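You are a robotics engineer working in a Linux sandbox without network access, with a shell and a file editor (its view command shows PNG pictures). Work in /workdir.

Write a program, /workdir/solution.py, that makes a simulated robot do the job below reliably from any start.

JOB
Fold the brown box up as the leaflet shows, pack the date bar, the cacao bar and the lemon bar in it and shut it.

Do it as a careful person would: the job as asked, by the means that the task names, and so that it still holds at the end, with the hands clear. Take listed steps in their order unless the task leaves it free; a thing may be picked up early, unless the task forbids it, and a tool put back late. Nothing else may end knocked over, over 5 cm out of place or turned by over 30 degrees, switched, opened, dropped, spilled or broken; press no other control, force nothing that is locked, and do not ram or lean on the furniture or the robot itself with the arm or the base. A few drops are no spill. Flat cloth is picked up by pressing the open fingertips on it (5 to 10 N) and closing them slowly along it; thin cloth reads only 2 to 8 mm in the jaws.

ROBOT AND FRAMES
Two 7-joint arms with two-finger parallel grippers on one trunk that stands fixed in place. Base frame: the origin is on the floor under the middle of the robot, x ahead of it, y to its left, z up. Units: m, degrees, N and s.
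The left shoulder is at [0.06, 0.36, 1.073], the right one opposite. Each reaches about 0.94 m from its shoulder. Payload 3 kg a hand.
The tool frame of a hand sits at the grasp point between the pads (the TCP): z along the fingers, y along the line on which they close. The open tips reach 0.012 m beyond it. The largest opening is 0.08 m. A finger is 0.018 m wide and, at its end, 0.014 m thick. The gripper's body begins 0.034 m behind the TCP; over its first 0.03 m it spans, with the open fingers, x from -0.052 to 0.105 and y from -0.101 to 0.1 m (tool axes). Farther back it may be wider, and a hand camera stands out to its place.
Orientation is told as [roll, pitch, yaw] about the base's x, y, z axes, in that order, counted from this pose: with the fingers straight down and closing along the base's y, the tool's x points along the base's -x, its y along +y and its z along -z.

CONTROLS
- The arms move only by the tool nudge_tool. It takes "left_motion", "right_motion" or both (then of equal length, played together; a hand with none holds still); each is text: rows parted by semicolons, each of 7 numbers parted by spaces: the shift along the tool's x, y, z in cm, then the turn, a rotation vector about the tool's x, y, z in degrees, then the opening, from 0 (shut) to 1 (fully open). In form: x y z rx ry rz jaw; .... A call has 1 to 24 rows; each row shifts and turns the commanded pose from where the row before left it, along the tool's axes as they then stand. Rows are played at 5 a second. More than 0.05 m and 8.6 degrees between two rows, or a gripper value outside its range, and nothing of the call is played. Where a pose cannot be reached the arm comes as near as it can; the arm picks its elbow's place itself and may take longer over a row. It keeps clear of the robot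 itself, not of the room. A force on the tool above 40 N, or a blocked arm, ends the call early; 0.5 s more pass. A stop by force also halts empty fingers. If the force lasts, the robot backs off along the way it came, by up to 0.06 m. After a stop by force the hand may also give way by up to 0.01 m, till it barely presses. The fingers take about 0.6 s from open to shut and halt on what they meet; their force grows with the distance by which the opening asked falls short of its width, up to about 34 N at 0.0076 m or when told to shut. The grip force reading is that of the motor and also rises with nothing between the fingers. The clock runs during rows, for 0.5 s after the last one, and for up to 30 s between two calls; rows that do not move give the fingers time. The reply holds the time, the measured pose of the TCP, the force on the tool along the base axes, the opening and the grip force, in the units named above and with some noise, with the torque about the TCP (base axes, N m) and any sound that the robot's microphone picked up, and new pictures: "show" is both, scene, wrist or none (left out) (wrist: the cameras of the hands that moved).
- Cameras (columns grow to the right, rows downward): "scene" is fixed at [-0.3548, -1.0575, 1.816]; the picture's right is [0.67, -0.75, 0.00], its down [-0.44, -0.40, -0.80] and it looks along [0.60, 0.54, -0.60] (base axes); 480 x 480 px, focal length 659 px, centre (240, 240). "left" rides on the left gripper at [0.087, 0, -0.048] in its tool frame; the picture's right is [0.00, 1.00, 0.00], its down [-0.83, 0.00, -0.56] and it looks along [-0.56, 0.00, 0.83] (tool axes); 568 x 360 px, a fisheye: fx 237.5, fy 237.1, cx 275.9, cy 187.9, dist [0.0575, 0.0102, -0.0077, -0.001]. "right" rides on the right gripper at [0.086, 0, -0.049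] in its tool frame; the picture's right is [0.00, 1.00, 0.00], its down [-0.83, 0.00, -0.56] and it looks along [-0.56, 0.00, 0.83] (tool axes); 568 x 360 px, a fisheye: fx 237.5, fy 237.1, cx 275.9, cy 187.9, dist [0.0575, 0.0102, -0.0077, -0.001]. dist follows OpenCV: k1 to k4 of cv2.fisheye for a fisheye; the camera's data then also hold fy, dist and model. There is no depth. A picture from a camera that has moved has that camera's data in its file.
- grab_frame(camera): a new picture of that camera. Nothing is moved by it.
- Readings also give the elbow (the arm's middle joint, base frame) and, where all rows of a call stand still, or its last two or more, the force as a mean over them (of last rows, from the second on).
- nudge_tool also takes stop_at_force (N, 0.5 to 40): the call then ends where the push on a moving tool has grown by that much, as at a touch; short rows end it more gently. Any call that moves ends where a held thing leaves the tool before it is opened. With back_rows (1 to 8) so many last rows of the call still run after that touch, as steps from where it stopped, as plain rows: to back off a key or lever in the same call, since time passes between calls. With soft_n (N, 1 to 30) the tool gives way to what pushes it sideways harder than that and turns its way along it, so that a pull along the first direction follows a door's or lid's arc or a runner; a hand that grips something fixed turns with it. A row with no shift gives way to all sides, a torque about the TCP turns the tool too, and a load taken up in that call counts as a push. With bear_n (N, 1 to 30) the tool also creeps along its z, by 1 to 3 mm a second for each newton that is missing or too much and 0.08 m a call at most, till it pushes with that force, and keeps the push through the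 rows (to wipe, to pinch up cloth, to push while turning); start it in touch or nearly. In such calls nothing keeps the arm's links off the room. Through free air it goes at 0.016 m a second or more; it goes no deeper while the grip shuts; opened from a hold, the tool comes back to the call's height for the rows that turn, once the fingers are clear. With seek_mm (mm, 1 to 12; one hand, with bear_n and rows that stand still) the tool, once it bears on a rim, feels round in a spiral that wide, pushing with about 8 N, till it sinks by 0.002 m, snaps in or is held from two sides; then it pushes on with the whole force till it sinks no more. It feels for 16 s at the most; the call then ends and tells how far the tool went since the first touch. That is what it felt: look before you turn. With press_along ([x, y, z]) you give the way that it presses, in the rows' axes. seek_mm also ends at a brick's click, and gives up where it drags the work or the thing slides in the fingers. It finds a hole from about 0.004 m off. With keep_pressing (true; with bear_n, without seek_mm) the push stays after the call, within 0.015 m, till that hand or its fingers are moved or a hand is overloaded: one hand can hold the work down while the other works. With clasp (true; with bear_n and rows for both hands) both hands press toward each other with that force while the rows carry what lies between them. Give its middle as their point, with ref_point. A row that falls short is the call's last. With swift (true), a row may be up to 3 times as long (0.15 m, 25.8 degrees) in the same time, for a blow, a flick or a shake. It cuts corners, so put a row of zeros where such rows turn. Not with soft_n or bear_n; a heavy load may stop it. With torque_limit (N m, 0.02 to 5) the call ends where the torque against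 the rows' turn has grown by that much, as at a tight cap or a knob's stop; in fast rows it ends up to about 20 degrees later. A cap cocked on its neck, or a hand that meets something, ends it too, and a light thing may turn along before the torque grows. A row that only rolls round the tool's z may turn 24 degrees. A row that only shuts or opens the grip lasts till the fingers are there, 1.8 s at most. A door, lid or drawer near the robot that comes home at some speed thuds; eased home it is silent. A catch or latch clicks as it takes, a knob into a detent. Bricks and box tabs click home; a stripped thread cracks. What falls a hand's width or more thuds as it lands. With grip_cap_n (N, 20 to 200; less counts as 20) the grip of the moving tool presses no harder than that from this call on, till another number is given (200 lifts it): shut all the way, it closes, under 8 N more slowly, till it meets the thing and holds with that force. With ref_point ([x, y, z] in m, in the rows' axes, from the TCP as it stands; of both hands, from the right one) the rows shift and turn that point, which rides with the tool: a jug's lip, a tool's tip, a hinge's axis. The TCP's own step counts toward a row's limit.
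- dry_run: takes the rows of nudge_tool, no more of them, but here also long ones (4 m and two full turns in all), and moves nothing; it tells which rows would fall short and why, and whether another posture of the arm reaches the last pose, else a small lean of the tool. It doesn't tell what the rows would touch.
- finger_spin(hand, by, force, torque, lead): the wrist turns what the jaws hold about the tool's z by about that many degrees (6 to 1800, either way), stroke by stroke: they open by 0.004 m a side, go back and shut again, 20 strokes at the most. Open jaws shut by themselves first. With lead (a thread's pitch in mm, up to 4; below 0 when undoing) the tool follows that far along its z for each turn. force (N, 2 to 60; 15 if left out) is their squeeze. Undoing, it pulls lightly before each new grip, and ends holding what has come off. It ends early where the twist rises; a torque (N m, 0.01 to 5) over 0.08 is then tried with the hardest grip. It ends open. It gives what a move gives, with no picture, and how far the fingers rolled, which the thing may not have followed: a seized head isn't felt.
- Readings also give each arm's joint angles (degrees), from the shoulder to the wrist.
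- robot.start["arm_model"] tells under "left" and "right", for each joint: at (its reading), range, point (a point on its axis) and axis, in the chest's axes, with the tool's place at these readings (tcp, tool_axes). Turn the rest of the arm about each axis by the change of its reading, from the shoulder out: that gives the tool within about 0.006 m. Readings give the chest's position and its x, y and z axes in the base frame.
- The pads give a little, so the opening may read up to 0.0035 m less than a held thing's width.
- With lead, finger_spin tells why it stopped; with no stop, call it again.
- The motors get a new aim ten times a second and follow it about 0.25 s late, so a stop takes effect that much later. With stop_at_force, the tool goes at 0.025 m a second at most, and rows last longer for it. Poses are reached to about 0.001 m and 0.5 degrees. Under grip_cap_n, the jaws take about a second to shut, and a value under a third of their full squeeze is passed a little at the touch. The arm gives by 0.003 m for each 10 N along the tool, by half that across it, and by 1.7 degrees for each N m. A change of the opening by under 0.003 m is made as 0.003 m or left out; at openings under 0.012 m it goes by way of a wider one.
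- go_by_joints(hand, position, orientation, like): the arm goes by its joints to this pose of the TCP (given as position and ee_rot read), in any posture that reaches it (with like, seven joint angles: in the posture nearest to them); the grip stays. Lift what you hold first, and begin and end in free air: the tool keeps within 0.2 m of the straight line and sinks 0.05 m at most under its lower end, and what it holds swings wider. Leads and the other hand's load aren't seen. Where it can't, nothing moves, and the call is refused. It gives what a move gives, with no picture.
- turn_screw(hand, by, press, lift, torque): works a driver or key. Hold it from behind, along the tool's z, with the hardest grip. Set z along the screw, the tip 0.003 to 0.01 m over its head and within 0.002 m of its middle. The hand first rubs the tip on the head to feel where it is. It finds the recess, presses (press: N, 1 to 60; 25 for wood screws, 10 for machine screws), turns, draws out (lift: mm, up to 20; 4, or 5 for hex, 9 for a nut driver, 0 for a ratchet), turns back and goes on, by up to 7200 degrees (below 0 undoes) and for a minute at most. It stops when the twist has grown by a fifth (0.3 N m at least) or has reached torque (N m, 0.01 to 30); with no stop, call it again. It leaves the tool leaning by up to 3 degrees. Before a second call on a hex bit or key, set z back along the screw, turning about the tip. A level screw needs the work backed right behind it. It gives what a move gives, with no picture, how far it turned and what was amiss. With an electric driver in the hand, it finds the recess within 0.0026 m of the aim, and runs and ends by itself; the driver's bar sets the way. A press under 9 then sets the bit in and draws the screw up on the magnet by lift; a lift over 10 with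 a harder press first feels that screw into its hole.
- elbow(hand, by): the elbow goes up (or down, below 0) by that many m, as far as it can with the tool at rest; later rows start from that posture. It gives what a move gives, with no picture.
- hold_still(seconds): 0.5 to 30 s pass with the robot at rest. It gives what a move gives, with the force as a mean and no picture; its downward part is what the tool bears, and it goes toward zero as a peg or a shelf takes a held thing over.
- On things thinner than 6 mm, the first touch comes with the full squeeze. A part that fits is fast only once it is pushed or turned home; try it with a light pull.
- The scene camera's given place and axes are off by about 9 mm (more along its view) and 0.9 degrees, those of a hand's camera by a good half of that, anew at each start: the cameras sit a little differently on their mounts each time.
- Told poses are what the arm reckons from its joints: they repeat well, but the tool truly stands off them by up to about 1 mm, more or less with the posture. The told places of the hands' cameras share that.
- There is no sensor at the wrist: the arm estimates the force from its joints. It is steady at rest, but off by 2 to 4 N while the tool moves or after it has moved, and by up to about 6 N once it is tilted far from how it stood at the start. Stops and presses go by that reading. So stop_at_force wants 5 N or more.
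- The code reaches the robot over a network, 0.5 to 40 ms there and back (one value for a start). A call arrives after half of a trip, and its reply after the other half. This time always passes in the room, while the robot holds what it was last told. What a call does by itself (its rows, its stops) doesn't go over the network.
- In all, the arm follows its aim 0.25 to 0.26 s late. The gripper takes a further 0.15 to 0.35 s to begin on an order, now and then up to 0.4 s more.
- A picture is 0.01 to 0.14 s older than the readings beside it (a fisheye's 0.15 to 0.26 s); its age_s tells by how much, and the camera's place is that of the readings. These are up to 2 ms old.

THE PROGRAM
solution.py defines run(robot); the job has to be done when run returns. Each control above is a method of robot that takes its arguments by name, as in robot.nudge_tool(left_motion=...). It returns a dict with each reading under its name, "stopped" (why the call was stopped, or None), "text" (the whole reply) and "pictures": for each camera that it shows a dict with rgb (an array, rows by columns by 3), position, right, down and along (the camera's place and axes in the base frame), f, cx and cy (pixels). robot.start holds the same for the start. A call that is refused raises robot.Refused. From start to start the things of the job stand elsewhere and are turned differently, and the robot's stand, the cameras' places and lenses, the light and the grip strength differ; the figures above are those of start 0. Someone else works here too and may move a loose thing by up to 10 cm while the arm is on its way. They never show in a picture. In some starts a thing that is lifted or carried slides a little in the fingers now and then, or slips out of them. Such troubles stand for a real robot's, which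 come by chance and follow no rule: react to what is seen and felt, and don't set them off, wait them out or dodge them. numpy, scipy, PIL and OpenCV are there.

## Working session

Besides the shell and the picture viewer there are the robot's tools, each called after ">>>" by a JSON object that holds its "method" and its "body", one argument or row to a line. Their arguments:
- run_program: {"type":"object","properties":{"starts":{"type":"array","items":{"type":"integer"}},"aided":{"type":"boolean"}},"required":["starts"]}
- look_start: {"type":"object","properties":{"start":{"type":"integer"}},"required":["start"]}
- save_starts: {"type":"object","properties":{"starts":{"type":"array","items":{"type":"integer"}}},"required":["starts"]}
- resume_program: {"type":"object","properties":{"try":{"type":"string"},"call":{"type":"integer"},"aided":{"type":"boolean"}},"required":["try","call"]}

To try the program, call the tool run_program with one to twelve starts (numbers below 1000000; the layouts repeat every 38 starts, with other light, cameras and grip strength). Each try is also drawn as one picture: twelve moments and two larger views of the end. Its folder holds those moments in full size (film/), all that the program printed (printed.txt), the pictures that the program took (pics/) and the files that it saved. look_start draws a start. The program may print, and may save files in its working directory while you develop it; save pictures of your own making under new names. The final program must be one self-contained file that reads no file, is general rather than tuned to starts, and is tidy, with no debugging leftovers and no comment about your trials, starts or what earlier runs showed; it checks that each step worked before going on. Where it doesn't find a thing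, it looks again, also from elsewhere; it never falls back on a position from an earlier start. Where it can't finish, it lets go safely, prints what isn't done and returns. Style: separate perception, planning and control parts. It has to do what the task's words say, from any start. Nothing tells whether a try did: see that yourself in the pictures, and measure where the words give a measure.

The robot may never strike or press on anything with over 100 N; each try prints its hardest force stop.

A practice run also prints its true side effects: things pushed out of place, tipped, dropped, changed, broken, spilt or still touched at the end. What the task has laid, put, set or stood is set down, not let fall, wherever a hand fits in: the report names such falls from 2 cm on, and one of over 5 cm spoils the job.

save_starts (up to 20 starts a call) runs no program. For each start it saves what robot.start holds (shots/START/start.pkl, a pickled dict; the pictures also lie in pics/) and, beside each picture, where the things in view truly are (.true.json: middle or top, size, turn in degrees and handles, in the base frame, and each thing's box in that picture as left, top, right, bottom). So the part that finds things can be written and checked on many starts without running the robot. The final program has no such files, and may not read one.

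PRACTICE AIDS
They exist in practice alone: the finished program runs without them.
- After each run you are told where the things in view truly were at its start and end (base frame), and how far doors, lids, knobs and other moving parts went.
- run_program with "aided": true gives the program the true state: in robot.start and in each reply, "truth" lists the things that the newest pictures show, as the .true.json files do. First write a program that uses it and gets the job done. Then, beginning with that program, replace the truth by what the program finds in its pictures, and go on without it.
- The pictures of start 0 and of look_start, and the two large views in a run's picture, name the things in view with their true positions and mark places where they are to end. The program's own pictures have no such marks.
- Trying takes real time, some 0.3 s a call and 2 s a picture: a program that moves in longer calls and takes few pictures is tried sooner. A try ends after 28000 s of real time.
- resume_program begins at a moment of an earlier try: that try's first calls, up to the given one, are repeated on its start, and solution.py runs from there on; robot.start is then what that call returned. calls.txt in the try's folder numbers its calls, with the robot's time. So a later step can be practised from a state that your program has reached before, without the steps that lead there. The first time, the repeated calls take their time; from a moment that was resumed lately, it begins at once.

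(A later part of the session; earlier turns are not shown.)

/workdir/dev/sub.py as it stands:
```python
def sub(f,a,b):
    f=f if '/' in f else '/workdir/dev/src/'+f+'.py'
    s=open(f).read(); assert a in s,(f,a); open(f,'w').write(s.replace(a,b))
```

>>> {"method": "resume_program", "body": {
  "try": "044_start150",
  "call": 236,
  "aided": true
}}

```text
start 150: the program ran to its end; ended at 486 s after 29 calls; force stops 0; side effects: bar box lid is still touched; bar box left dust is still touched; picture: runs/045_start150/film.png
truly, at the start (base frame, m): brown box middle [0.668, -0.15, 0.741], turned -169.0 degrees; date bar middle [0.756, 0.111, 0.749], turned 89.0 degrees; brown box inside top [0.668, -0.152, 0.743], turned -169.0 degrees; cacao bar middle [0.605, 0.166, 0.749], turned 158.0 degrees; lemon bar middle [0.713, 0.239, 0.749], turned 98.0 degrees; pothos cutting middle [0.669, 0.335, 0.824], turned -20.0 degrees; pothos cutting middle [0.723, 0.335, 0.824], turned 20.0 degrees; glass tube middle [0.669, 0.425, 0.813], turned -90.0 degrees; pothos cutting middle [0.777, 0.335, 0.824], turned -5.0 degrees; cutting holder middle [0.75, 0.335, 0.777], turned -90.0 degrees; glass tube middle [0.723, 0.425, 0.813], turned -90.0 degrees; pothos cutting middle [0.831, 0.335, 0.824], turned 10.0 degrees; glass tube middle [0.777, 0.425, 0.813], turned -90.0 degrees; tube holder middle [0.75, 0.425, 0.755], turned -90.0 degrees; brown box right back ear middle [0.585, -0.261, 0.741], turned to 0.0 degrees (shut 90.0, open 0.0); brown box right side middle [0.566, -0.17, 0.741], turned to 0.0 degrees (shut 90.0, open 0.0)
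truly, at the end (base frame, m): brown box middle [0.713, -0.203, 0.742], turned 89.0 degrees; date bar middle [0.756, 0.111, 0.749], turned 89.0 degrees; brown box inside top [0.711, -0.203, 0.743], turned 89.0 degrees; lemon bar middle [0.713, 0.239, 0.749], turned 98.0 degrees; brown box lid middle [0.532, -0.2, 0.741], turned to -0.0 degrees (shut 90.0, open 0.0); brown box left lid wing middle [0.528, -0.262, 0.749], turned to 153.4 degrees (shut 90.0, open 0.0); brown box right lid wing middle [0.53, -0.122, 0.758], turned to 88.5 degrees (shut 90.0, open 0.0); brown box lid flap middle [0.457, -0.199, 0.756], turned to 60.5 degrees (shut 90.0, open 0.0); brown box back wall middle [0.62, -0.201, 0.741], turned to -0.1 degrees (shut 90.0, open 0.0); brown box right back ear middle [0.647, -0.144, 0.763], turned to 91.7 degrees (shut 90.0, open 0.0); brown box left back ear middle [0.645, -0.259, 0.763], turned to 91.6 degrees (shut 90.0, open 0.0); brown box right side middle [0.714, -0.121, 0.763], turned to 89.5 degrees (shut 90.0, open 0.0); brown box left side middle [0.712, -0.284, 0.763], turned to 89.0 degrees (shut 90.0, open 0.0); brown box inner wall middle [0.778, -0.204, 0.764], turned to 91.0 degrees (shut 90.0, open 0.0); brown box wall top middle [0.782, -0.204, 0.785], turned to 88.1 degrees (shut 90.0, open 0.0); box leaflet middle [0.96, -0.185, 0.873], turned -101.0 degrees
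truly, parts that move: brown box right back ear turns from 90 (shut) to 0 (open) degrees: 0 at the start, -0.5 to 172 on the way, 91.7 at the end; brown box right side turns from 90 (shut) to 0 (open) degrees: 0 at the start, 0 to 134.4 on the way, 89.5 at the end; brown box inner wall turns from 90 (shut) to 0 (open) degrees: 0 at the start, 0 to 106 on the way, 91 at the end; brown box wall top turns from 90 (shut) to 0 (open) degrees: -0 at the start, -0 to 97.1 on the way, 88.1 at the end; brown box right front ear turns from 90 (shut) to 0 (open) degrees: -0 at the start, -0.5 to 172 on the way, 89.5 at the end; brown box front wall turns from 90 (shut) to 0 (open) degrees: -0 at the start, -0 to 92.5 on the way, 89.3 at the end; brown box back wall turns from 90 (shut) to 0 (open) degrees: -0 at the start, -1 to 1.2 on the way, -0.1 at the end; brown box left side turns from 90 (shut) to 0 (open) degrees: 0 at the start, 0 to 137.4 on the way, 89 at the end
w2      t 479.3 | l e(0.8 -1.8 9.8) F(-6.8 2.7 15.7) w0.0 g17 | r e(-0.4 -0.4 0.0) F(-0.6 -3.5 -4.0) w0.0 g18
      [('bb', None, [0.713, -0.202, 0.742], 89.0), ('bblw', 22.5, [0.528, -0.292, 0.749], None), ('bbl', 0.1, [0.531, -0.2, 0.742], None)]
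row3      t 480.1 | l e(0.9 -2.0 9.7) F(-6.5 2.6 15.2) w0.0 g17 | r e(-0.2 -0.2 -0.3) F(1.4 -3.9 -2.8) w0.0 g18
      [('bb', None, [0.713, -0.202, 0.742], 90.0), ('bblw', 35.7, [0.528, -0.29, 0.751], None), ('bbl', 0.1, [0.532, -0.2, 0.742], None)]
row4      t 480.9 | l e(0.9 -2.0 9.6) F(-6.4 2.7 15.0) w0.0 g17 | r e(-0.3 0.8 0.4) F(0.4 -0.8 -4.2) w0.0 g18
      [('bb', None, [0.713, -0.202, 0.742], 89.0), ('bblw', 50.2, [0.528, -0.288, 0.754], None), ('bbl', 0.1, [0.532, -0.2, 0.741], None)]
row5      t 481.6 | l e(1.0 -2.0 9.7) F(-6.7 3.0 15.5) w0.0 g17 | r e(-0.2 -0.6 -0.1) F(0.4 -3.0 -4.2) w0.0 g17
      [('bb', None, [0.713, -0.202, 0.742], 89.0), ('bblw', 60.3, [0.528, -0.285, 0.756], None), ('bbl', 0.1, [0.532, -0.2, 0.742], None)]
row6      t 482.4 | l e(1.1 -1.7 9.5) F(-6.5 3.9 16.3) w0.0 g17 | r e(-0.2 -1.0 0.1) F(-0.2 -6.0 -1.7) w0.0 g18
      [('bb', None, [0.713, -0.202, 0.742], 89.0), ('bblw', 78.5, [0.528, -0.28, 0.757], None), ('bbl', 0.1, [0.532, -0.2, 0.741], None)]
row7      t 483.2 | l e(1.2 -1.7 9.5) F(-6.4 4.2 16.3) w0.0 g17 | r e(0.1 -0.9 0.7) F(0.1 -3.9 -0.1) w0.0 g18
      [('bb', None, [0.713, -0.202, 0.742], 89.0), ('bblw', 95.3, [0.528, -0.275, 0.758], None), ('bbl', 0.0, [0.532, -0.2, 0.741], None)]
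row8      t 484.0 | l e(1.3 -1.7 9.5) F(-6.3 4.1 16.6) w0.0 g17 | r e(0.2 -0.7 0.8) F(-0.3 -5.1 -0.9) w0.0 g18
      [('bb', None, [0.713, -0.202, 0.742], 89.0), ('bblw', 110.9, [0.528, -0.271, 0.757], None), ('bbl', 0.0, [0.532, -0.2, 0.741], None)]
row9      t 484.8 | l e(1.3 -1.6 9.5) F(-6.7 4.8 16.8) w0.0 g17 | r e(0.4 -1.1 1.6) F(-1.6 -4.3 0.7) w0.0 g18
      [('bb', None, [0.713, -0.202, 0.742], 89.0), ('bblw', 124.7, [0.528, -0.268, 0.755], None), ('bbl', -0.0, [0.532, -0.2, 0.741], None)]
row10     t 485.5 | l e(1.4 -1.5 9.5) F(-6.2 3.9 16.2) w0.0 g17 | r e(0.4 -0.5 1.9) F(0.4 -3.6 0.2) w0.0 g18
      [('bb', None, [0.713, -0.203, 0.742], 89.0), ('bblw', 140.5, [0.528, -0.264, 0.752], None), ('bbl', -0.0, [0.532, -0.2, 0.741], None)]
row11     t 486.3 | l e(1.4 -1.5 9.5) F(-5.8 4.2 16.4) w0.0 g17 | r e(0.0 -0.3 1.5) F(0.2 -4.9 3.0) w0.0 g18
      [('bb', None, [0.713, -0.203, 0.742], 89.0), ('bblw', 153.4, [0.528, -0.262, 0.749], None), ('bbl', -0.0, [0.532, -0.2, 0.741], None)]
```

```bash
cd /workdir/dev; python3 - <<'E'
from sub import sub
sub('c_plan','radius = np.interp(a, [120, 180], [length - 12, length + 2] if length > 40 else [length - 6, length + 8])','radius = length + np.interp(a, [120, 180], [-12, 2] if length > 40 else [-11, 8])')
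E
python3 loc.py build 0 99 1
```

```text
(no output)
```

>>> {"method": "run_program", "body": {
  "starts": [122,123,124,125,126,127,128,129,130,131,132,133],
  "aided": true
}}

```text
start 122: the program ran to its end; ended at 832 s after 442 calls; force stops 0; side effects: none; picture: runs/046_start122/film.png
truly, at the start (base frame, m): brown box middle [0.713, -0.129, 0.741], turned -162.0 degrees; date bar middle [0.659, 0.159, 0.749], turned -159.0 degrees; brown box inside top [0.714, -0.13, 0.743], turned -162.0 degrees; cacao bar middle [0.788, 0.049, 0.749], turned -103.0 degrees; lemon bar middle [0.912, 0.134, 0.749], turned 139.0 degrees; pothos cutting middle [0.669, 0.285, 0.824], turned -20.0 degrees; brown box right back ear middle [0.645, -0.249, 0.741], turned to 0.0 degrees (shut 90.0, open 0.0); brown box right side middle [0.615, -0.161, 0.741], turned to 0.0 degrees (shut 90.0, open 0.0); pothos cutting middle [0.723, 0.285, 0.824], turned 20.0 degrees; brown box right lid wing middle [0.683, -0.333, 0.741], turned to 0.0 degrees (shut 90.0, open 0.0); glass tube middle [0.669, 0.375, 0.813], turned -90.0 degrees; brown box right front ear middle [0.585, -0.071, 0.741], turned to -0.0 degrees (shut 90.0, open 0.0); brown box back wall middle [0.743, -0.217, 0.741], turned to -0.0 degrees (shut 90.0, open 0.0); pothos cutting middle [0.777, 0.285, 0.824], turned -5.0 degrees; glass tube middle [0.723, 0.375, 0.813], turned -90.0 degrees; cutting holder middle [0.75, 0.285, 0.777], turned -90.0 degrees
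truly, at the end (base frame, m): brown box middle [0.606, -0.143, 0.741], turned 163.0 degrees; date bar middle [0.558, -0.125, 0.752], turned 161.0 degrees; brown box inside top [0.605, -0.144, 0.743], turned 163.0 degrees; cacao bar middle [0.656, -0.16, 0.752], turned 162.0 degrees; lemon bar middle [0.607, -0.14, 0.752], turned 163.0 degrees; pothos cutting middle [0.669, 0.285, 0.824], turned -20.0 degrees; pothos cutting middle [0.723, 0.285, 0.824], turned 20.0 degrees; glass tube middle [0.669, 0.375, 0.813], turned -90.0 degrees; cutting holder middle [0.75, 0.285, 0.777], turned -90.0 degrees; pothos cutting middle [0.777, 0.285, 0.824], turned -5.0 degrees; glass tube middle [0.723, 0.375, 0.813], turned -90.0 degrees; brown box wall top middle [0.625, -0.077, 0.785], turned to 87.5 degrees (shut 90.0, open 0.0); brown box front wall middle [0.626, -0.074, 0.763], turned to 89.3 degrees (shut 90.0, open 0.0); brown box inner wall middle [0.624, -0.081, 0.764], turned to 91.6 degrees (shut 90.0, open 0.0); brown box right side middle [0.527, -0.119, 0.763], turned to 89.6 degrees (shut 90.0, open 0.0); brown box right lid wing middle [0.53, -0.125, 0.765], turned to 88.0 degrees (shut 90.0, open 0.0)
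truly, parts that move: brown box right back ear turns from 90 (shut) to 0 (open) degrees: 0 at the start, -1 to 172 on the way, 89.4 at the end; brown box right side turns from 90 (shut) to 0 (open) degrees: 0 at the start, 0 to 134.6 on the way, 89.6 at the end; brown box right lid wing turns from 90 (shut) to 0 (open) degrees: 0 at the start, 0 to 172 on the way, 88 at the end; brown box right front ear turns from 90 (shut) to 0 (open) degrees: -0 at the start, -1 to 172 on the way, 89.5 at the end; brown box back wall turns from 90 (shut) to 0 (open) degrees: -0 at the start, -1.1 to 90.6 on the way, 87.6 at the end; brown box inner wall turns from 90 (shut) to 0 (open) degrees: 0 at the start, 0 to 108.2 on the way, 91.6 at the end; brown box wall top turns from 90 (shut) to 0 (open) degrees: -0 at the start, -0 to 98.1 on the way, 87.5 at the end; brown box front wall turns from 90 (shut) to 0 (open) degrees: -0 at the start, -0.1 to 92.6 on the way, 89.3 at the end

start 123: the program ran to its end; ended at 826 s after 433 calls; force stops 0; side effects: none; picture: runs/046_start123/film.png
truly, at the start (base frame, m): brown box middle [0.666, -0.173, 0.741], turned -178.0 degrees; date bar middle [0.617, 0.122, 0.749], turned 123.0 degrees; brown box inside top [0.666, -0.175, 0.743], turned -178.0 degrees; cacao bar middle [0.859, 0.13, 0.749], turned 46.0 degrees; lemon bar middle [0.734, 0.106, 0.749], turned 115.0 degrees; pothos cutting middle [0.669, 0.285, 0.824], turned -20.0 degrees; pothos cutting middle [0.723, 0.285, 0.824], turned 20.0 degrees; pothos cutting middle [0.777, 0.285, 0.824], turned -5.0 degrees; glass tube middle [0.669, 0.375, 0.813], turned -90.0 degrees; cutting holder middle [0.75, 0.285, 0.777], turned -90.0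 degrees; glass tube middle [0.723, 0.375, 0.813], turned -90.0 degrees; pothos cutting middle [0.831, 0.285, 0.824], turned 10.0 degrees; brown box right back ear middle [0.567, -0.269, 0.741], turned to 0.0 degrees (shut 90.0, open 0.0); brown box right side middle [0.563, -0.177, 0.741], turned to 0.0 degrees (shut 90.0, open 0.0); glass tube middle [0.777, 0.375, 0.813], turned -90.0 degrees; brown box inner wall middle [0.662, -0.031, 0.741], turned to 0.0 degrees (shut 90.0, open 0.0)
truly, at the end (base frame, m): brown box middle [0.604, -0.142, 0.741], turned 163.0 degrees; date bar middle [0.555, -0.123, 0.752], turned 163.0 degrees; brown box inside top [0.604, -0.143, 0.743], turned 163.0 degrees; cacao bar middle [0.603, -0.143, 0.752], turned -17.0 degrees; lemon bar middle [0.655, -0.156, 0.752], turned 163.0 degrees; pothos cutting middle [0.669, 0.285, 0.824], turned -20.0 degrees; pothos cutting middle [0.723, 0.285, 0.824], turned 20.0 degrees; glass tube middle [0.669, 0.375, 0.813], turned -90.0 degrees; cutting holder middle [0.75, 0.285, 0.777], turned -90.0 degrees; pothos cutting middle [0.777, 0.285, 0.824], turned -5.0 degrees; glass tube middle [0.723, 0.375, 0.813], turned -90.0 degrees; brown box wall top middle [0.624, -0.076, 0.785], turned to 86.2 degrees (shut 90.0, open 0.0); brown box front wall middle [0.625, -0.073, 0.763], turned to 89.3 degrees (shut 90.0, open 0.0); brown box inner wall middle [0.623, -0.08, 0.764], turned to 92.9 degrees (shut 90.0, open 0.0); brown box right side middle [0.526, -0.118, 0.763], turned to 89.8 degrees (shut 90.0, open 0.0); glass tube middle [0.777, 0.375, 0.813], turned -90.0 degrees
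truly, parts that move: brown box right back ear turns from 90 (shut) to 0 (open) degrees: 0 at the start, -0.3 to 172 on the way, 89.3 at the end; brown box right side turns from 90 (shut) to 0 (open) degrees: 0 at the start, 0 to 134.3 on the way, 89.8 at the end; brown box inner wall turns from 90 (shut) to 0 (open) degrees: 0 at the start, 0 to 108.3 on the way, 92.9 at the end; brown box right front ear turns from 90 (shut) to 0 (open) degrees: -0 at the start, -0.3 to 172 on the way, 89.5 at the end; brown box back wall turns from 90 (shut) to 0 (open) degrees: -0 at the start, -1.3 to 90.6 on the way, 87.2 at the end; brown box left side turns from 90 (shut) to 0 (open) degrees: 0 at the start, 0 to 136.9 on the way, 89.5 at the end; brown box front wall turns from 90 (shut) to 0 (open) degrees: -0 at the start, -0 to 92.7 on the way, 89.3 at the end; brown box left back ear turns from 90 (shut) to 0 (open) degrees: 0 at the start, -3.9 to 172 on the way, 89.3 at the end

start 124: the program ran to its end; ended at 777 s after 406 calls; force stops 0; side effects: none; picture: runs/046_start124/film.png
truly, at the start (base frame, m): brown box middle [0.704, -0.184, 0.741], turned 179.0 degrees; date bar middle [0.647, 0.11, 0.749], turned 160.0 degrees; brown box inside top [0.704, -0.185, 0.743], turned 179.0 degrees; cacao bar middle [0.816, 0.047, 0.749], turned 40.0 degrees; lemon bar middle [0.747, 0.19, 0.749], turned -13.0 degrees; pothos cutting middle [0.669, 0.285, 0.824], turned -20.0 degrees; pothos cutting middle [0.723, 0.285, 0.824], turned 20.0 degrees; glass tube middle [0.669, 0.375, 0.813], turned -90.0 degrees; pothos cutting middle [0.777, 0.285, 0.824], turned -5.0 degrees; brown box right side middle [0.601, -0.182, 0.741], turned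 to 0.0 degrees (shut 90.0, open 0.0); brown box right back ear middle [0.6, -0.274, 0.741], turned to 0.0 degrees (shut 90.0, open 0.0); cutting holder middle [0.75, 0.285, 0.777], turned -90.0 degrees; glass tube middle [0.723, 0.375, 0.813], turned -90.0 degrees; brown box right front ear middle [0.603, -0.086, 0.741], turned to -0.0 degrees (shut 90.0, open 0.0); brown box back wall middle [0.702, -0.277, 0.741], turned to -0.0 degrees (shut 90.0, open 0.0); pothos cutting middle [0.831, 0.285, 0.824], turned 10.0 degrees
truly, at the end (base frame, m): brown box middle [0.606, -0.146, 0.741], turned 163.0 degrees; date bar middle [0.557, -0.13, 0.752], turned 160.0 degrees; brown box inside top [0.605, -0.148, 0.743], turned 163.0 degrees; cacao bar middle [0.656, -0.163, 0.752], turned -14.0 degrees; lemon bar middle [0.606, -0.147, 0.752], turned -16.0 degrees; pothos cutting middle [0.669, 0.285, 0.824], turned -20.0 degrees; pothos cutting middle [0.723, 0.285, 0.824], turned 20.0 degrees; cutting holder middle [0.75, 0.285, 0.777], turned -90.0 degrees; pothos cutting middle [0.777, 0.285, 0.824], turned -5.0 degrees; brown box wall top middle [0.625, -0.08, 0.785], turned to 87.2 degrees (shut 90.0, open 0.0); brown box front wall middle [0.626, -0.077, 0.763], turned to 89.3 degrees (shut 90.0, open 0.0); brown box inner wall middle [0.624, -0.084, 0.764], turned to 91.9 degrees (shut 90.0, open 0.0); brown box right side middle [0.527, -0.123, 0.763], turned to 89.8 degrees (shut 90.0, open 0.0); brown box right lid wing middle [0.53, -0.128, 0.766], turned to 88.0 degrees (shut 90.0, open 0.0); glass tube middle [0.777, 0.375, 0.813], turned -90.0 degrees; pothos cutting middle [0.831, 0.285, 0.824], turned 10.0 degrees
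truly, parts that move: brown box right side turns from 90 (shut) to 0 (open) degrees: 0 at the start, 0 to 135.3 on the way, 89.8 at the end; brown box right back ear turns from 90 (shut) to 0 (open) degrees: 0 at the start, -1.5 to 172 on the way, 89.3 at the end; brown box right front ear turns from 90 (shut) to 0 (open) degrees: -0 at the start, -1.4 to 172 on the way, 89.5 at the end; brown box back wall turns from 90 (shut) to 0 (open) degrees: -0 at the start, -1 to 90.7 on the way, 87.1 at the end; brown box front wall turns from 90 (shut) to 0 (open) degrees: -0 at the start, -0 to 92.5 on the way, 89.3 at the end; brown box right lid wing turns from 90 (shut) to 0 (open) degrees: 0 at the start, 0 to 172 on the way, 88 at the end; brown box wall top turns from 90 (shut) to 0 (open) degrees: -0 at the start, -0 to 97.7 on the way, 87.2 at the end; brown box left side turns from 90 (shut) to 0 (open) degrees: 0 at the start, 0 to 137.5 on the way, 89.5 at the end

start 125: the program ran to its end; ended at 574 s after 299 calls; force stops 0; side effects: none; picture: runs/046_start125/film.png
truly, at the start (base frame, m): brown box middle [0.741, -0.163, 0.741], turned 19.0 degrees; date bar middle [0.849, 0.137, 0.749], turned -32.0 degrees; brown box inside top [0.74, -0.162, 0.743], turned 19.0 degrees; cacao bar middle [0.628, 0.21, 0.749], turned -114.0 degrees; lemon bar middle [0.851, 0.26, 0.749], turned -100.0 degrees; pothos cutting middle [0.669, 0.385, 0.824], turned -20.0 degrees; brown box left front ear middle [0.675, -0.287, 0.741], turned to -0.0 degrees (shut 90.0, open 0.0); brown box left side middle [0.643, -0.198, 0.741], turned to 0.0 degrees (shut 90.0, open 0.0); brown box left back ear middle [0.613, -0.11, 0.741], turned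 to 0.0 degrees (shut 90.0, open 0.0); pothos cutting middle [0.723, 0.385, 0.824], turned 20.0 degrees; brown box front wall middle [0.772, -0.251, 0.741], turned to -0.0 degrees (shut 90.0, open 0.0); brown box wall top middle [0.78, -0.275, 0.741], turned to -0.0 degrees (shut 90.0, open 0.0); glass tube middle [0.669, 0.475, 0.813], turned -90.0 degrees; brown box inner wall middle [0.788, -0.298, 0.741], turned to 0.0 degrees (shut 90.0, open 0.0); brown box back wall middle [0.71, -0.075, 0.741], turned to -0.0 degrees (shut 90.0, open 0.0); pothos cutting middle [0.777, 0.385, 0.824], turned -5.0 degrees
truly, at the end (base frame, m): brown box middle [0.714, -0.204, 0.742], turned 89.0 degrees; date bar middle [0.849, 0.137, 0.749], turned -32.0 degrees; brown box inside top [0.713, -0.204, 0.743], turned 89.0 degrees; cacao bar middle [0.628, 0.21, 0.749], turned -114.0 degrees; lemon bar middle [0.851, 0.26, 0.749], turned -100.0 degrees; brown box right back ear middle [0.648, -0.146, 0.763], turned to 91.9 degrees (shut 90.0, open 0.0); brown box right side middle [0.716, -0.123, 0.763], turned to 89.7 degrees (shut 90.0, open 0.0); brown box back wall middle [0.621, -0.203, 0.742], turned to -0.0 degrees (shut 90.0, open 0.0); brown box left back ear middle [0.646, -0.261, 0.763], turned to 92.2 degrees (shut 90.0, open 0.0); brown box wall top middle [0.783, -0.206, 0.785], turned to 88.2 degrees (shut 90.0, open 0.0); brown box right lid wing middle [0.532, -0.108, 0.742], turned to 0.4 degrees (shut 90.0, open 0.0); brown box lid middle [0.533, -0.201, 0.741], turned to 0.0 degrees (shut 90.0, open 0.0); brown box right front ear middle [0.784, -0.151, 0.763], turned to 89.5 degrees (shut 90.0, open 0.0); brown box inner wall middle [0.779, -0.205, 0.764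], turned to 90.8 degrees (shut 90.0, open 0.0); brown box left side middle [0.713, -0.286, 0.763], turned to 89.0 degrees (shut 90.0, open 0.0); brown box front wall middle [0.786, -0.206, 0.763], turned to 89.3 degrees (shut 90.0, open 0.0)
truly, parts that move: brown box left front ear turns from 90 (shut) to 0 (open) degrees: -0 at the start, -2.1 to 172 on the way, 89.5 at the end; brown box left side turns from 90 (shut) to 0 (open) degrees: 0 at the start, 0 to 135.8 on the way, 89 at the end; brown box left back ear turns from 90 (shut) to 0 (open) degrees: 0 at the start, -2.1 to 172 on the way, 92.2 at the end; brown box front wall turns from 90 (shut) to 0 (open) degrees: -0 at the start, -0.2 to 93 on the way, 89.3 at the end; brown box wall top turns from 90 (shut) to 0 (open) degrees: -0 at the start, -0 to 97.2 on the way, 88.2 at the end; brown box inner wall turns from 90 (shut) to 0 (open) degrees: 0 at the start, 0 to 108.4 on the way, 90.8 at the end; brown box back wall turns from 90 (shut) to 0 (open) degrees: -0 at the start, -1.2 to 0.6 on the way, -0 at the end; brown box lid flap turns from 90 (shut) to 0 (open) degrees: 0 at the start, 0 to 130.4 on the way, 70.8 at the end
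TROUBLE 6 the card does not stay folded

start 126: the program ran to its end; ended at 804 s after 424 calls; force stops 1, the hardest at 40 N; side effects: none; picture: runs/046_start126/film.png
truly, at the start (base frame, m): brown box middle [0.712, -0.254, 0.741], turned 165.0 degrees; date bar middle [0.612, 0.065, 0.749], turned -126.0 degrees; brown box inside top [0.712, -0.255, 0.743], turned 165.0 degrees; cacao bar middle [0.824, 0.116, 0.749], turned 7.0 degrees; lemon bar middle [0.785, 0.004, 0.749], turned 67.0 degrees; pothos cutting middle [0.669, 0.235, 0.824], turned -20.0 degrees; pothos cutting middle [0.723, 0.235, 0.824], turned 20.0 degrees; pothos cutting middle [0.777, 0.235, 0.824], turned -5.0 degrees; glass tube middle [0.669, 0.325, 0.813], turned -90.0 degrees; cutting holder middle [0.75, 0.235, 0.777], turned -90.0 degrees; glass tube middle [0.723, 0.325, 0.813], turned -90.0 degrees; pothos cutting middle [0.831, 0.235, 0.824], turned 10.0 degrees; glass tube middle [0.777, 0.325, 0.813], turned -90.0 degrees; brown box right side middle [0.613, -0.227, 0.741], turned to 0.0 degrees (shut 90.0, open 0.0); tube holder middle [0.75, 0.325, 0.755], turned -90.0 degrees; glass tube middle [0.831, 0.325, 0.813], turned -90.0 degrees
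truly, at the end (base frame, m): brown box middle [0.606, -0.146, 0.741], turned 163.0 degrees; date bar middle [0.557, -0.131, 0.752], turned 163.0 degrees; brown box inside top [0.605, -0.148, 0.743], turned 163.0 degrees; cacao bar middle [0.656, -0.162, 0.752], turned -19.0 degrees; lemon bar middle [0.607, -0.146, 0.752], turned -17.0 degrees; pothos cutting middle [0.669, 0.235, 0.824], turned -20.0 degrees; pothos cutting middle [0.723, 0.235, 0.824], turned 20.0 degrees; glass tube middle [0.669, 0.325, 0.813], turned -90.0 degrees; glass tube middle [0.723, 0.325, 0.813], turned -90.0 degrees; cutting holder middle [0.75, 0.235, 0.777], turned -90.0 degrees; pothos cutting middle [0.777, 0.235, 0.824], turned -5.0 degrees; brown box wall top middle [0.626, -0.081, 0.785], turned to 86.6 degrees (shut 90.0, open 0.0); brown box front wall middle [0.627, -0.078, 0.763], turned to 89.3 degrees (shut 90.0, open 0.0); glass tube middle [0.777, 0.325, 0.813], turned -90.0 degrees; brown box inner wall middle [0.625, -0.084, 0.764], turned to 92.4 degrees (shut 90.0, open 0.0); tube holder middle [0.75, 0.325, 0.755], turned -90.0 degrees
truly, parts that move: brown box right side turns from 90 (shut) to 0 (open) degrees: 0 at the start, 0 to 136.5 on the way, 89.7 at the end; brown box right back ear turns from 90 (shut) to 0 (open) degrees: 0 at the start, -3.6 to 172 on the way, 89.4 at the end; brown box right front ear turns from 90 (shut) to 0 (open) degrees: -0 at the start, -3.6 to 172 on the way, 89.5 at the end; brown box back wall turns from 90 (shut) to 0 (open) degrees: -0 at the start, -0.9 to 90.7 on the way, 87.2 at the end; brown box front wall turns from 90 (shut) to 0 (open) degrees: -0 at the start, -0 to 92.6 on the way, 89.3 at the end; brown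 box left side turns from 90 (shut) to 0 (open) degrees: 0 at the start, 0 to 136.9 on the way, 89.6 at the end; brown box wall top turns from 90 (shut) to 0 (open) degrees: -0 at the start, -0 to 98.3 on the way, 86.6 at the end; brown box left back ear turns from 90 (shut) to 0 (open) degrees: 0 at the start, -4 to 172 on the way, 89.4 at the end

start 127: the program ran to its end; ended at 852 s after 434 calls; force stops 2, the hardest at 46 N; side effects: none; picture: runs/046_start127/film.png
truly, at the start (base frame, m): brown box middle [0.722, -0.226, 0.741], turned 167.0 degrees; date bar middle [0.597, -0.035, 0.749], turned 76.0 degrees; brown box inside top [0.722, -0.228, 0.743], turned 167.0 degrees; cacao bar middle [0.87, 0.085, 0.749], turned -105.0 degrees; lemon bar middle [0.717, 0.002, 0.749], turned -170.0 degrees; pothos cutting middle [0.669, 0.185, 0.824], turned -20.0 degrees; pothos cutting middle [0.723, 0.185, 0.824], turned 20.0 degrees; glass tube middle [0.669, 0.275, 0.813], turned -90.0 degrees; brown box right lid wing middle [0.589, -0.383, 0.741], turned to 0.0 degrees (shut 90.0, open 0.0); glass tube middle [0.723, 0.275, 0.813], turned -90.0 degrees; pothos cutting middle [0.777, 0.185, 0.824], turned -5.0 degrees; brown box right back ear middle [0.601, -0.292, 0.741], turned to 0.0 degrees (shut 90.0, open 0.0); brown box lid middle [0.68, -0.402, 0.741], turned to 0.0 degrees (shut 90.0, open 0.0); brown box lid flap middle [0.661, -0.483, 0.741], turned to 0.0 degrees (shut 90.0, open 0.0); glass tube middle [0.777, 0.275, 0.813], turned -90.0 degrees; brown box back wall middle [0.701, -0.317, 0.741], turned to -0.0 degrees (shut 90.0, open 0.0)
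truly, at the end (base frame, m): brown box middle [0.714, -0.271, 0.742], turned 88.0 degrees; date bar middle [0.597, -0.035, 0.749], turned 76.0 degrees; brown box inside top [0.713, -0.271, 0.743], turned 88.0 degrees; cacao bar middle [0.87, 0.085, 0.749], turned -105.0 degrees; lemon bar middle [0.717, 0.002, 0.749], turned -170.0 degrees; brown box right back ear middle [0.649, -0.211, 0.763], turned to 92.1 degrees (shut 90.0, open 0.0); brown box right side middle [0.717, -0.189, 0.763], turned to 89.7 degrees (shut 90.0, open 0.0); pothos cutting middle [0.669, 0.185, 0.824], turned -20.0 degrees; brown box back wall middle [0.621, -0.267, 0.742], turned to -0.0 degrees (shut 90.0, open 0.0); brown box left back ear middle [0.645, -0.326, 0.763], turned to 92.5 degrees (shut 90.0, open 0.0); brown box wall top middle [0.783, -0.274, 0.785], turned to 86.9 degrees (shut 90.0, open 0.0); brown box right lid wing middle [0.534, -0.171, 0.742], turned to 0.3 degrees (shut 90.0, open 0.0); brown box right front ear middle [0.785, -0.219, 0.763], turned to 89.5 degrees (shut 90.0, open 0.0); brown box lid middle [0.533, -0.264, 0.741], turned to 0.0 degrees (shut 90.0, open 0.0); brown box inner wall middle [0.779, -0.273, 0.764], turned to 92.2 degrees (shut 90.0, open 0.0); brown box left side middle [0.711, -0.353, 0.763], turned to 88.9 degrees (shut 90.0, open 0.0)
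truly, parts that move: brown box right lid wing turns from 90 (shut) to 0 (open) degrees: 0 at the start, 0 to 0.3 on the way, 0.3 at the end; brown box right back ear turns from 90 (shut) to 0 (open) degrees: 0 at the start, -3.9 to 172 on the way, 92.1 at the end; brown box lid turns from 90 (shut) to 0 (open) degrees: 0 at the start, -0.2 to 0.6 on the way, 0 at the end; brown box lid flap turns from 90 (shut) to 0 (open) degrees: 0 at the start, 0 to 130.9 on the way, 71.9 at the end; brown box back wall turns from 90 (shut) to 0 (open) degrees: -0 at the start, -1 to 0.7 on the way, -0 at the end; brown box right side turns from 90 (shut) to 0 (open) degrees: 0 at the start, 0 to 136.8 on the way, 89.7 at the end; brown box front wall turns from 90 (shut) to 0 (open) degrees: -0 at the start, -0 to 92.9 on the way, 89.3 at the end; brown box right front ear turns from 90 (shut) to 0 (open) degrees: -0 at the start, -3.9 to 172 on the way, 89.5 at the end
TROUBLE 6 the card does not stay folded

start 128: the program ran to its end; ended at 775 s after 406 calls; force stops 0; side effects: none; picture: runs/046_start128/film.png
truly, at the start (base frame, m): brown box middle [0.652, -0.187, 0.741], turned -167.0 degrees; date bar middle [0.594, 0.078, 0.749], turned -149.0 degrees; brown box inside top [0.653, -0.188, 0.743], turned -167.0 degrees; cacao bar middle [0.709, 0.186, 0.749], turned 173.0 degrees; lemon bar middle [0.779, 0.078, 0.749], turned 0.0 degrees; pothos cutting middle [0.669, 0.285, 0.824], turned -20.0 degrees; pothos cutting middle [0.723, 0.285, 0.824], turned 20.0 degrees; brown box back wall middle [0.674, -0.277, 0.741], turned to -0.0 degrees (shut 90.0, open 0.0); glass tube middle [0.669, 0.375, 0.813], turned -90.0 degrees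; brown box right back ear middle [0.573, -0.3, 0.741], turned to 0.0 degrees (shut 90.0, open 0.0); brown box right side middle [0.552, -0.21, 0.741], turned to 0.0 degrees (shut 90.0, open 0.0); pothos cutting middle [0.777, 0.285, 0.824], turned -5.0 degrees; brown box lid middle [0.694, -0.363, 0.741], turned to 0.0 degrees (shut 90.0, open 0.0); glass tube middle [0.723, 0.375, 0.813], turned -90.0 degrees; brown box left back ear middle [0.774, -0.253, 0.741], turned to 0.0 degrees (shut 90.0, open 0.0); brown box left side middle [0.753, -0.163, 0.741], turned to 0.0 degrees (shut 90.0, open 0.0)
truly, at the end (base frame, m): brown box middle [0.607, -0.144, 0.741], turned 163.0 degrees; brown box inside top [0.607, -0.146, 0.743], turned 163.0 degrees; cacao bar middle [0.657, -0.162, 0.752], turned 159.0 degrees; lemon bar middle [0.608, -0.143, 0.752], turned -17.0 degrees; pothos cutting middle [0.669, 0.285, 0.824], turned -20.0 degrees; pothos cutting middle [0.723, 0.285, 0.824], turned 20.0 degrees; glass tube middle [0.669, 0.375, 0.813], turned -90.0 degrees; cutting holder middle [0.75, 0.285, 0.777], turned -90.0 degrees; pothos cutting middle [0.777, 0.285, 0.824], turned -5.0 degrees; glass tube middle [0.723, 0.375, 0.813], turned -90.0 degrees; brown box wall top middle [0.627, -0.079, 0.785], turned to 86.3 degrees (shut 90.0, open 0.0); brown box front wall middle [0.628, -0.076, 0.763], turned to 89.3 degrees (shut 90.0, open 0.0); brown box inner wall middle [0.626, -0.082, 0.764], turned to 92.7 degrees (shut 90.0, open 0.0); brown box right side middle [0.529, -0.121, 0.763], turned to 89.6 degrees (shut 90.0, open 0.0); brown box right lid wing middle [0.531, -0.126, 0.765], turned to 87.6 degrees (shut 90.0, open 0.0); glass tube middle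 [0.777, 0.375, 0.813], turned -90.0 degrees
truly, parts that move: brown box back wall turns from 90 (shut) to 0 (open) degrees: -0 at the start, -1 to 90.7 on the way, 87.7 at the end; brown box right back ear turns from 90 (shut) to 0 (open) degrees: 0 at the start, -0.4 to 172 on the way, 89.4 at the end; brown box right side turns from 90 (shut) to 0 (open) degrees: 0 at the start, 0 to 134.3 on the way, 89.6 at the end; brown box lid turns from 90 (shut) to 0 (open) degrees: 0 at the start, -1.4 to 95.1 on the way, 95.1 at the end; brown box left back ear turns from 90 (shut) to 0 (open) degrees: 0 at the start, -4.5 to 172 on the way, 90.1 at the end; brown box left side turns from 90 (shut) to 0 (open) degrees: 0 at the start, 0 to 137.3 on the way, 89.6 at the end; brown box right lid wing turns from 90 (shut) to 0 (open) degrees: 0 at the start, 0 to 172 on the way, 87.6 at the end; brown box front wall turns from 90 (shut) to 0 (open) degrees: -0 at the start, -0 to 92.4 on the way, 89.3 at the end

start 129: the program ran to its end; ended at 566 s after 281 calls; force stops 0; side effects: none; picture: runs/046_start129/film.png
truly, at the start (base frame, m): brown box middle [0.717, -0.181, 0.741], turned -179.0 degrees; date bar middle [0.681, 0.1, 0.749], turned -169.0 degrees; brown box inside top [0.717, -0.182, 0.743], turned -179.0 degrees; cacao bar middle [0.723, 0.197, 0.749], turned 85.0 degrees; lemon bar middle [0.856, 0.143, 0.749], turned 23.0 degrees; pothos cutting middle [0.669, 0.285, 0.824], turned -20.0 degrees; glass tube middle [0.669, 0.375, 0.813], turned -90.0 degrees; pothos cutting middle [0.723, 0.285, 0.824], turned 20.0 degrees; glass tube middle [0.723, 0.375, 0.813], turned -90.0 degrees; pothos cutting middle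 [0.777, 0.285, 0.824], turned -5.0 degrees; glass tube middle [0.777, 0.375, 0.813], turned -90.0 degrees; cutting holder middle [0.75, 0.285, 0.777], turned -90.0 degrees; pothos cutting middle [0.831, 0.285, 0.824], turned 10.0 degrees; tube holder middle [0.75, 0.375, 0.755], turned -90.0 degrees; glass tube middle [0.831, 0.375, 0.813], turned -90.0 degrees; brown box right back ear middle [0.616, -0.275, 0.741], turned to 0.0 degrees (shut 90.0, open 0.0)
truly, at the end (base frame, m): brown box middle [0.605, -0.146, 0.741], turned 163.0 degrees; date bar middle [0.681, 0.1, 0.749], turned -169.0 degrees; brown box inside top [0.605, -0.148, 0.743], turned 163.0 degrees; cacao bar middle [0.723, 0.197, 0.749], turned 85.0 degrees; lemon bar middle [0.856, 0.143, 0.749], turned 23.0 degrees; brown box lid flap middle [0.54, -0.364, 0.84], turned to 61.4 degrees (shut 90.0, open 0.0); pothos cutting middle [0.723, 0.285, 0.824], turned 20.0 degrees; pothos cutting middle [0.777, 0.285, 0.824], turned -5.0 degrees; pothos cutting middle [0.669, 0.285, 0.824], turned -20.0 degrees; brown box lid middle [0.557, -0.308, 0.792], turned to -0.3 degrees (shut 90.0, open 0.0); brown box left lid wing middle [0.633, -0.325, 0.808], turned to 88.5 degrees (shut 90.0, open 0.0); pothos cutting middle [0.831, 0.285, 0.824], turned 10.0 degrees; brown box right lid wing middle [0.484, -0.281, 0.808], turned to 88.3 degrees (shut 90.0, open 0.0); brown box wall top middle [0.625, -0.08, 0.785], turned to 89.3 degrees (shut 90.0, open 0.0); brown box left front ear middle [0.677, -0.096, 0.763], turned to 89.5 degrees (shut 90.0, open 0.0); brown box front wall middle [0.626, -0.077, 0.763], turned to 89.3 degrees (shut 90.0, open 0.0)
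truly, parts that move: brown box right back ear turns from 90 (shut) to 0 (open) degrees: 0 at the start, -0.3 to 172 on the way, 91.6 at the end; brown box right side turns from 90 (shut) to 0 (open) degrees: 0 at the start, 0 to 134.3 on the way, 89.8 at the end; brown box right front ear turns from 90 (shut) to 0 (open) degrees: -0 at the start, -0.2 to 172 on the way, 89.5 at the end; brown box inner wall turns from 90 (shut) to 0 (open) degrees: 0 at the start, 0 to 108.2 on the way, 89.7 at the end; brown box back wall turns from 90 (shut) to 0 (open) degrees: -0 at the start, -1.4 to 83.4 on the way, 27.9 at the end; brown box front wall turns from 90 (shut) to 0 (open) degrees: -0 at the start, -0.1 to 92.4 on the way, 89.3 at the end; brown box wall top turns from 90 (shut) to 0 (open) degrees: -0 at the start, -0 to 97.9 on the way, 89.3 at the end; brown box left side turns from 90 (shut) to 0 (open) degrees: 0 at the start, 0 to 137.8 on the way, 89 at the end
TROUBLE 8 the date bar cannot be reached

start 130: the program ran to its end; ended at 774 s after 410 calls; force stops 0; side effects: none; picture: runs/046_start130/film.png
truly, at the start (base frame, m): brown box middle [0.64, -0.278, 0.741], turned 172.0 degrees; date bar middle [0.623, 0.004, 0.749], turned 21.0 degrees; brown box inside top [0.64, -0.279, 0.743], turned 172.0 degrees; cacao bar middle [0.686, 0.106, 0.749], turned -66.0 degrees; lemon bar middle [0.834, 0.048, 0.749], turned 36.0 degrees; pothos cutting middle [0.669, 0.185, 0.824], turned -20.0 degrees; pothos cutting middle [0.723, 0.185, 0.824], turned 20.0 degrees; pothos cutting middle [0.777, 0.185, 0.824], turned -5.0 degrees; glass tube middle [0.669, 0.275, 0.813], turned -90.0 degrees; glass tube middle [0.723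, 0.275, 0.813], turned -90.0 degrees; pothos cutting middle [0.831, 0.185, 0.824], turned 10.0 degrees; cutting holder middle [0.75, 0.185, 0.777], turned -90.0 degrees; glass tube middle [0.777, 0.275, 0.813], turned -90.0 degrees; glass tube middle [0.831, 0.275, 0.813], turned -90.0 degrees; tube holder middle [0.75, 0.275, 0.755], turned -90.0 degrees; brown box right side middle [0.538, -0.264, 0.741], turned to 0.0 degrees (shut 90.0, open 0.0)
truly, at the end (base frame, m): brown box middle [0.607, -0.163, 0.741], turned 163.0 degrees; date bar middle [0.556, -0.148, 0.752], turned -18.0 degrees; brown box inside top [0.606, -0.164, 0.743], turned 163.0 degrees; lemon bar middle [0.606, -0.161, 0.752], turned -18.0 degrees; pothos cutting middle [0.669, 0.185, 0.824], turned -20.0 degrees; glass tube middle [0.669, 0.275, 0.813], turned -90.0 degrees; pothos cutting middle [0.723, 0.185, 0.824], turned 20.0 degrees; glass tube middle [0.723, 0.275, 0.813], turned -90.0 degrees; cutting holder middle [0.75, 0.185, 0.777], turned -90.0 degrees; pothos cutting middle [0.777, 0.185, 0.824], turned -5.0 degrees; glass tube middle [0.777, 0.275, 0.813], turned -90.0 degrees; tube holder middle [0.75, 0.275, 0.755], turned -90.0 degrees; brown box wall top middle [0.627, -0.097, 0.785], turned to 86.8 degrees (shut 90.0, open 0.0); pothos cutting middle [0.831, 0.185, 0.824], turned 10.0 degrees; brown box front wall middle [0.628, -0.094, 0.763], turned to 89.3 degrees (shut 90.0, open 0.0); brown box inner wall middle [0.626, -0.101, 0.764], turned to 92.2 degrees (shut 90.0, open 0.0)
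truly, parts that move: brown box right side turns from 90 (shut) to 0 (open) degrees: 0 at the start, 0 to 134.9 on the way, 89.8 at the end; brown box right back ear turns from 90 (shut) to 0 (open) degrees: 0 at the start, -1.3 to 172 on the way, 89.4 at the end; brown box left side turns from 90 (shut) to 0 (open) degrees: 0 at the start, 0 to 136.5 on the way, 89.6 at the end; brown box back wall turns from 90 (shut) to 0 (open) degrees: -0 at the start, -1.3 to 90.6 on the way, 87.8 at the end; brown box left back ear turns from 90 (shut) to 0 (open) degrees: 0 at the start, -3.2 to 172 on the way, 89.5 at the end; brown box front wall turns from 90 (shut) to 0 (open) degrees: -0 at the start, -0 to 92.4 on the way, 89.3 at the end; brown box left front ear turns from 90 (shut) to 0 (open) degrees: -0 at the start, -3.2 to 172 on the way, 89.5 at the end; brown box wall top turns from 90 (shut) to 0 (open) degrees: -0 at the start, -0 to 98.2 on the way, 86.8 at the end

start 131: the program ran to its end; ended at 740 s after 391 calls; force stops 0; side effects: none; picture: runs/046_start131/film.png
truly, at the start (base frame, m): brown box middle [0.695, -0.2, 0.741], turned 170.0 degrees; date bar middle [0.569, 0.045, 0.749], turned -173.0 degrees; brown box inside top [0.695, -0.202, 0.743], turned 170.0 degrees; cacao bar middle [0.766, 0.127, 0.749], turned 132.0 degrees; lemon bar middle [0.661, 0.141, 0.749], turned -167.0 degrees; brown box right back ear middle [0.578, -0.274, 0.741], turned to 0.0 degrees (shut 90.0, open 0.0); brown box right side middle [0.593, -0.183, 0.741], turned to 0.0 degrees (shut 90.0, open 0.0); pothos cutting middle [0.669, 0.285, 0.824], turned -20.0 degrees; brown box right lid wing middle [0.573, -0.366, 0.741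], turned to 0.0 degrees (shut 90.0, open 0.0); brown box right front ear middle [0.609, -0.089, 0.741], turned to -0.0 degrees (shut 90.0, open 0.0); brown box back wall middle [0.68, -0.292, 0.741], turned to -0.0 degrees (shut 90.0, open 0.0); pothos cutting middle [0.723, 0.285, 0.824], turned 20.0 degrees; glass tube middle [0.669, 0.375, 0.813], turned -90.0 degrees; brown box lid middle [0.665, -0.379, 0.741], turned to 0.0 degrees (shut 90.0, open 0.0); brown box front wall middle [0.711, -0.108, 0.741], turned to -0.0 degrees (shut 90.0, open 0.0); brown box wall top middle [0.715, -0.083, 0.741], turned to -0.0 degrees (shut 90.0, open 0.0)
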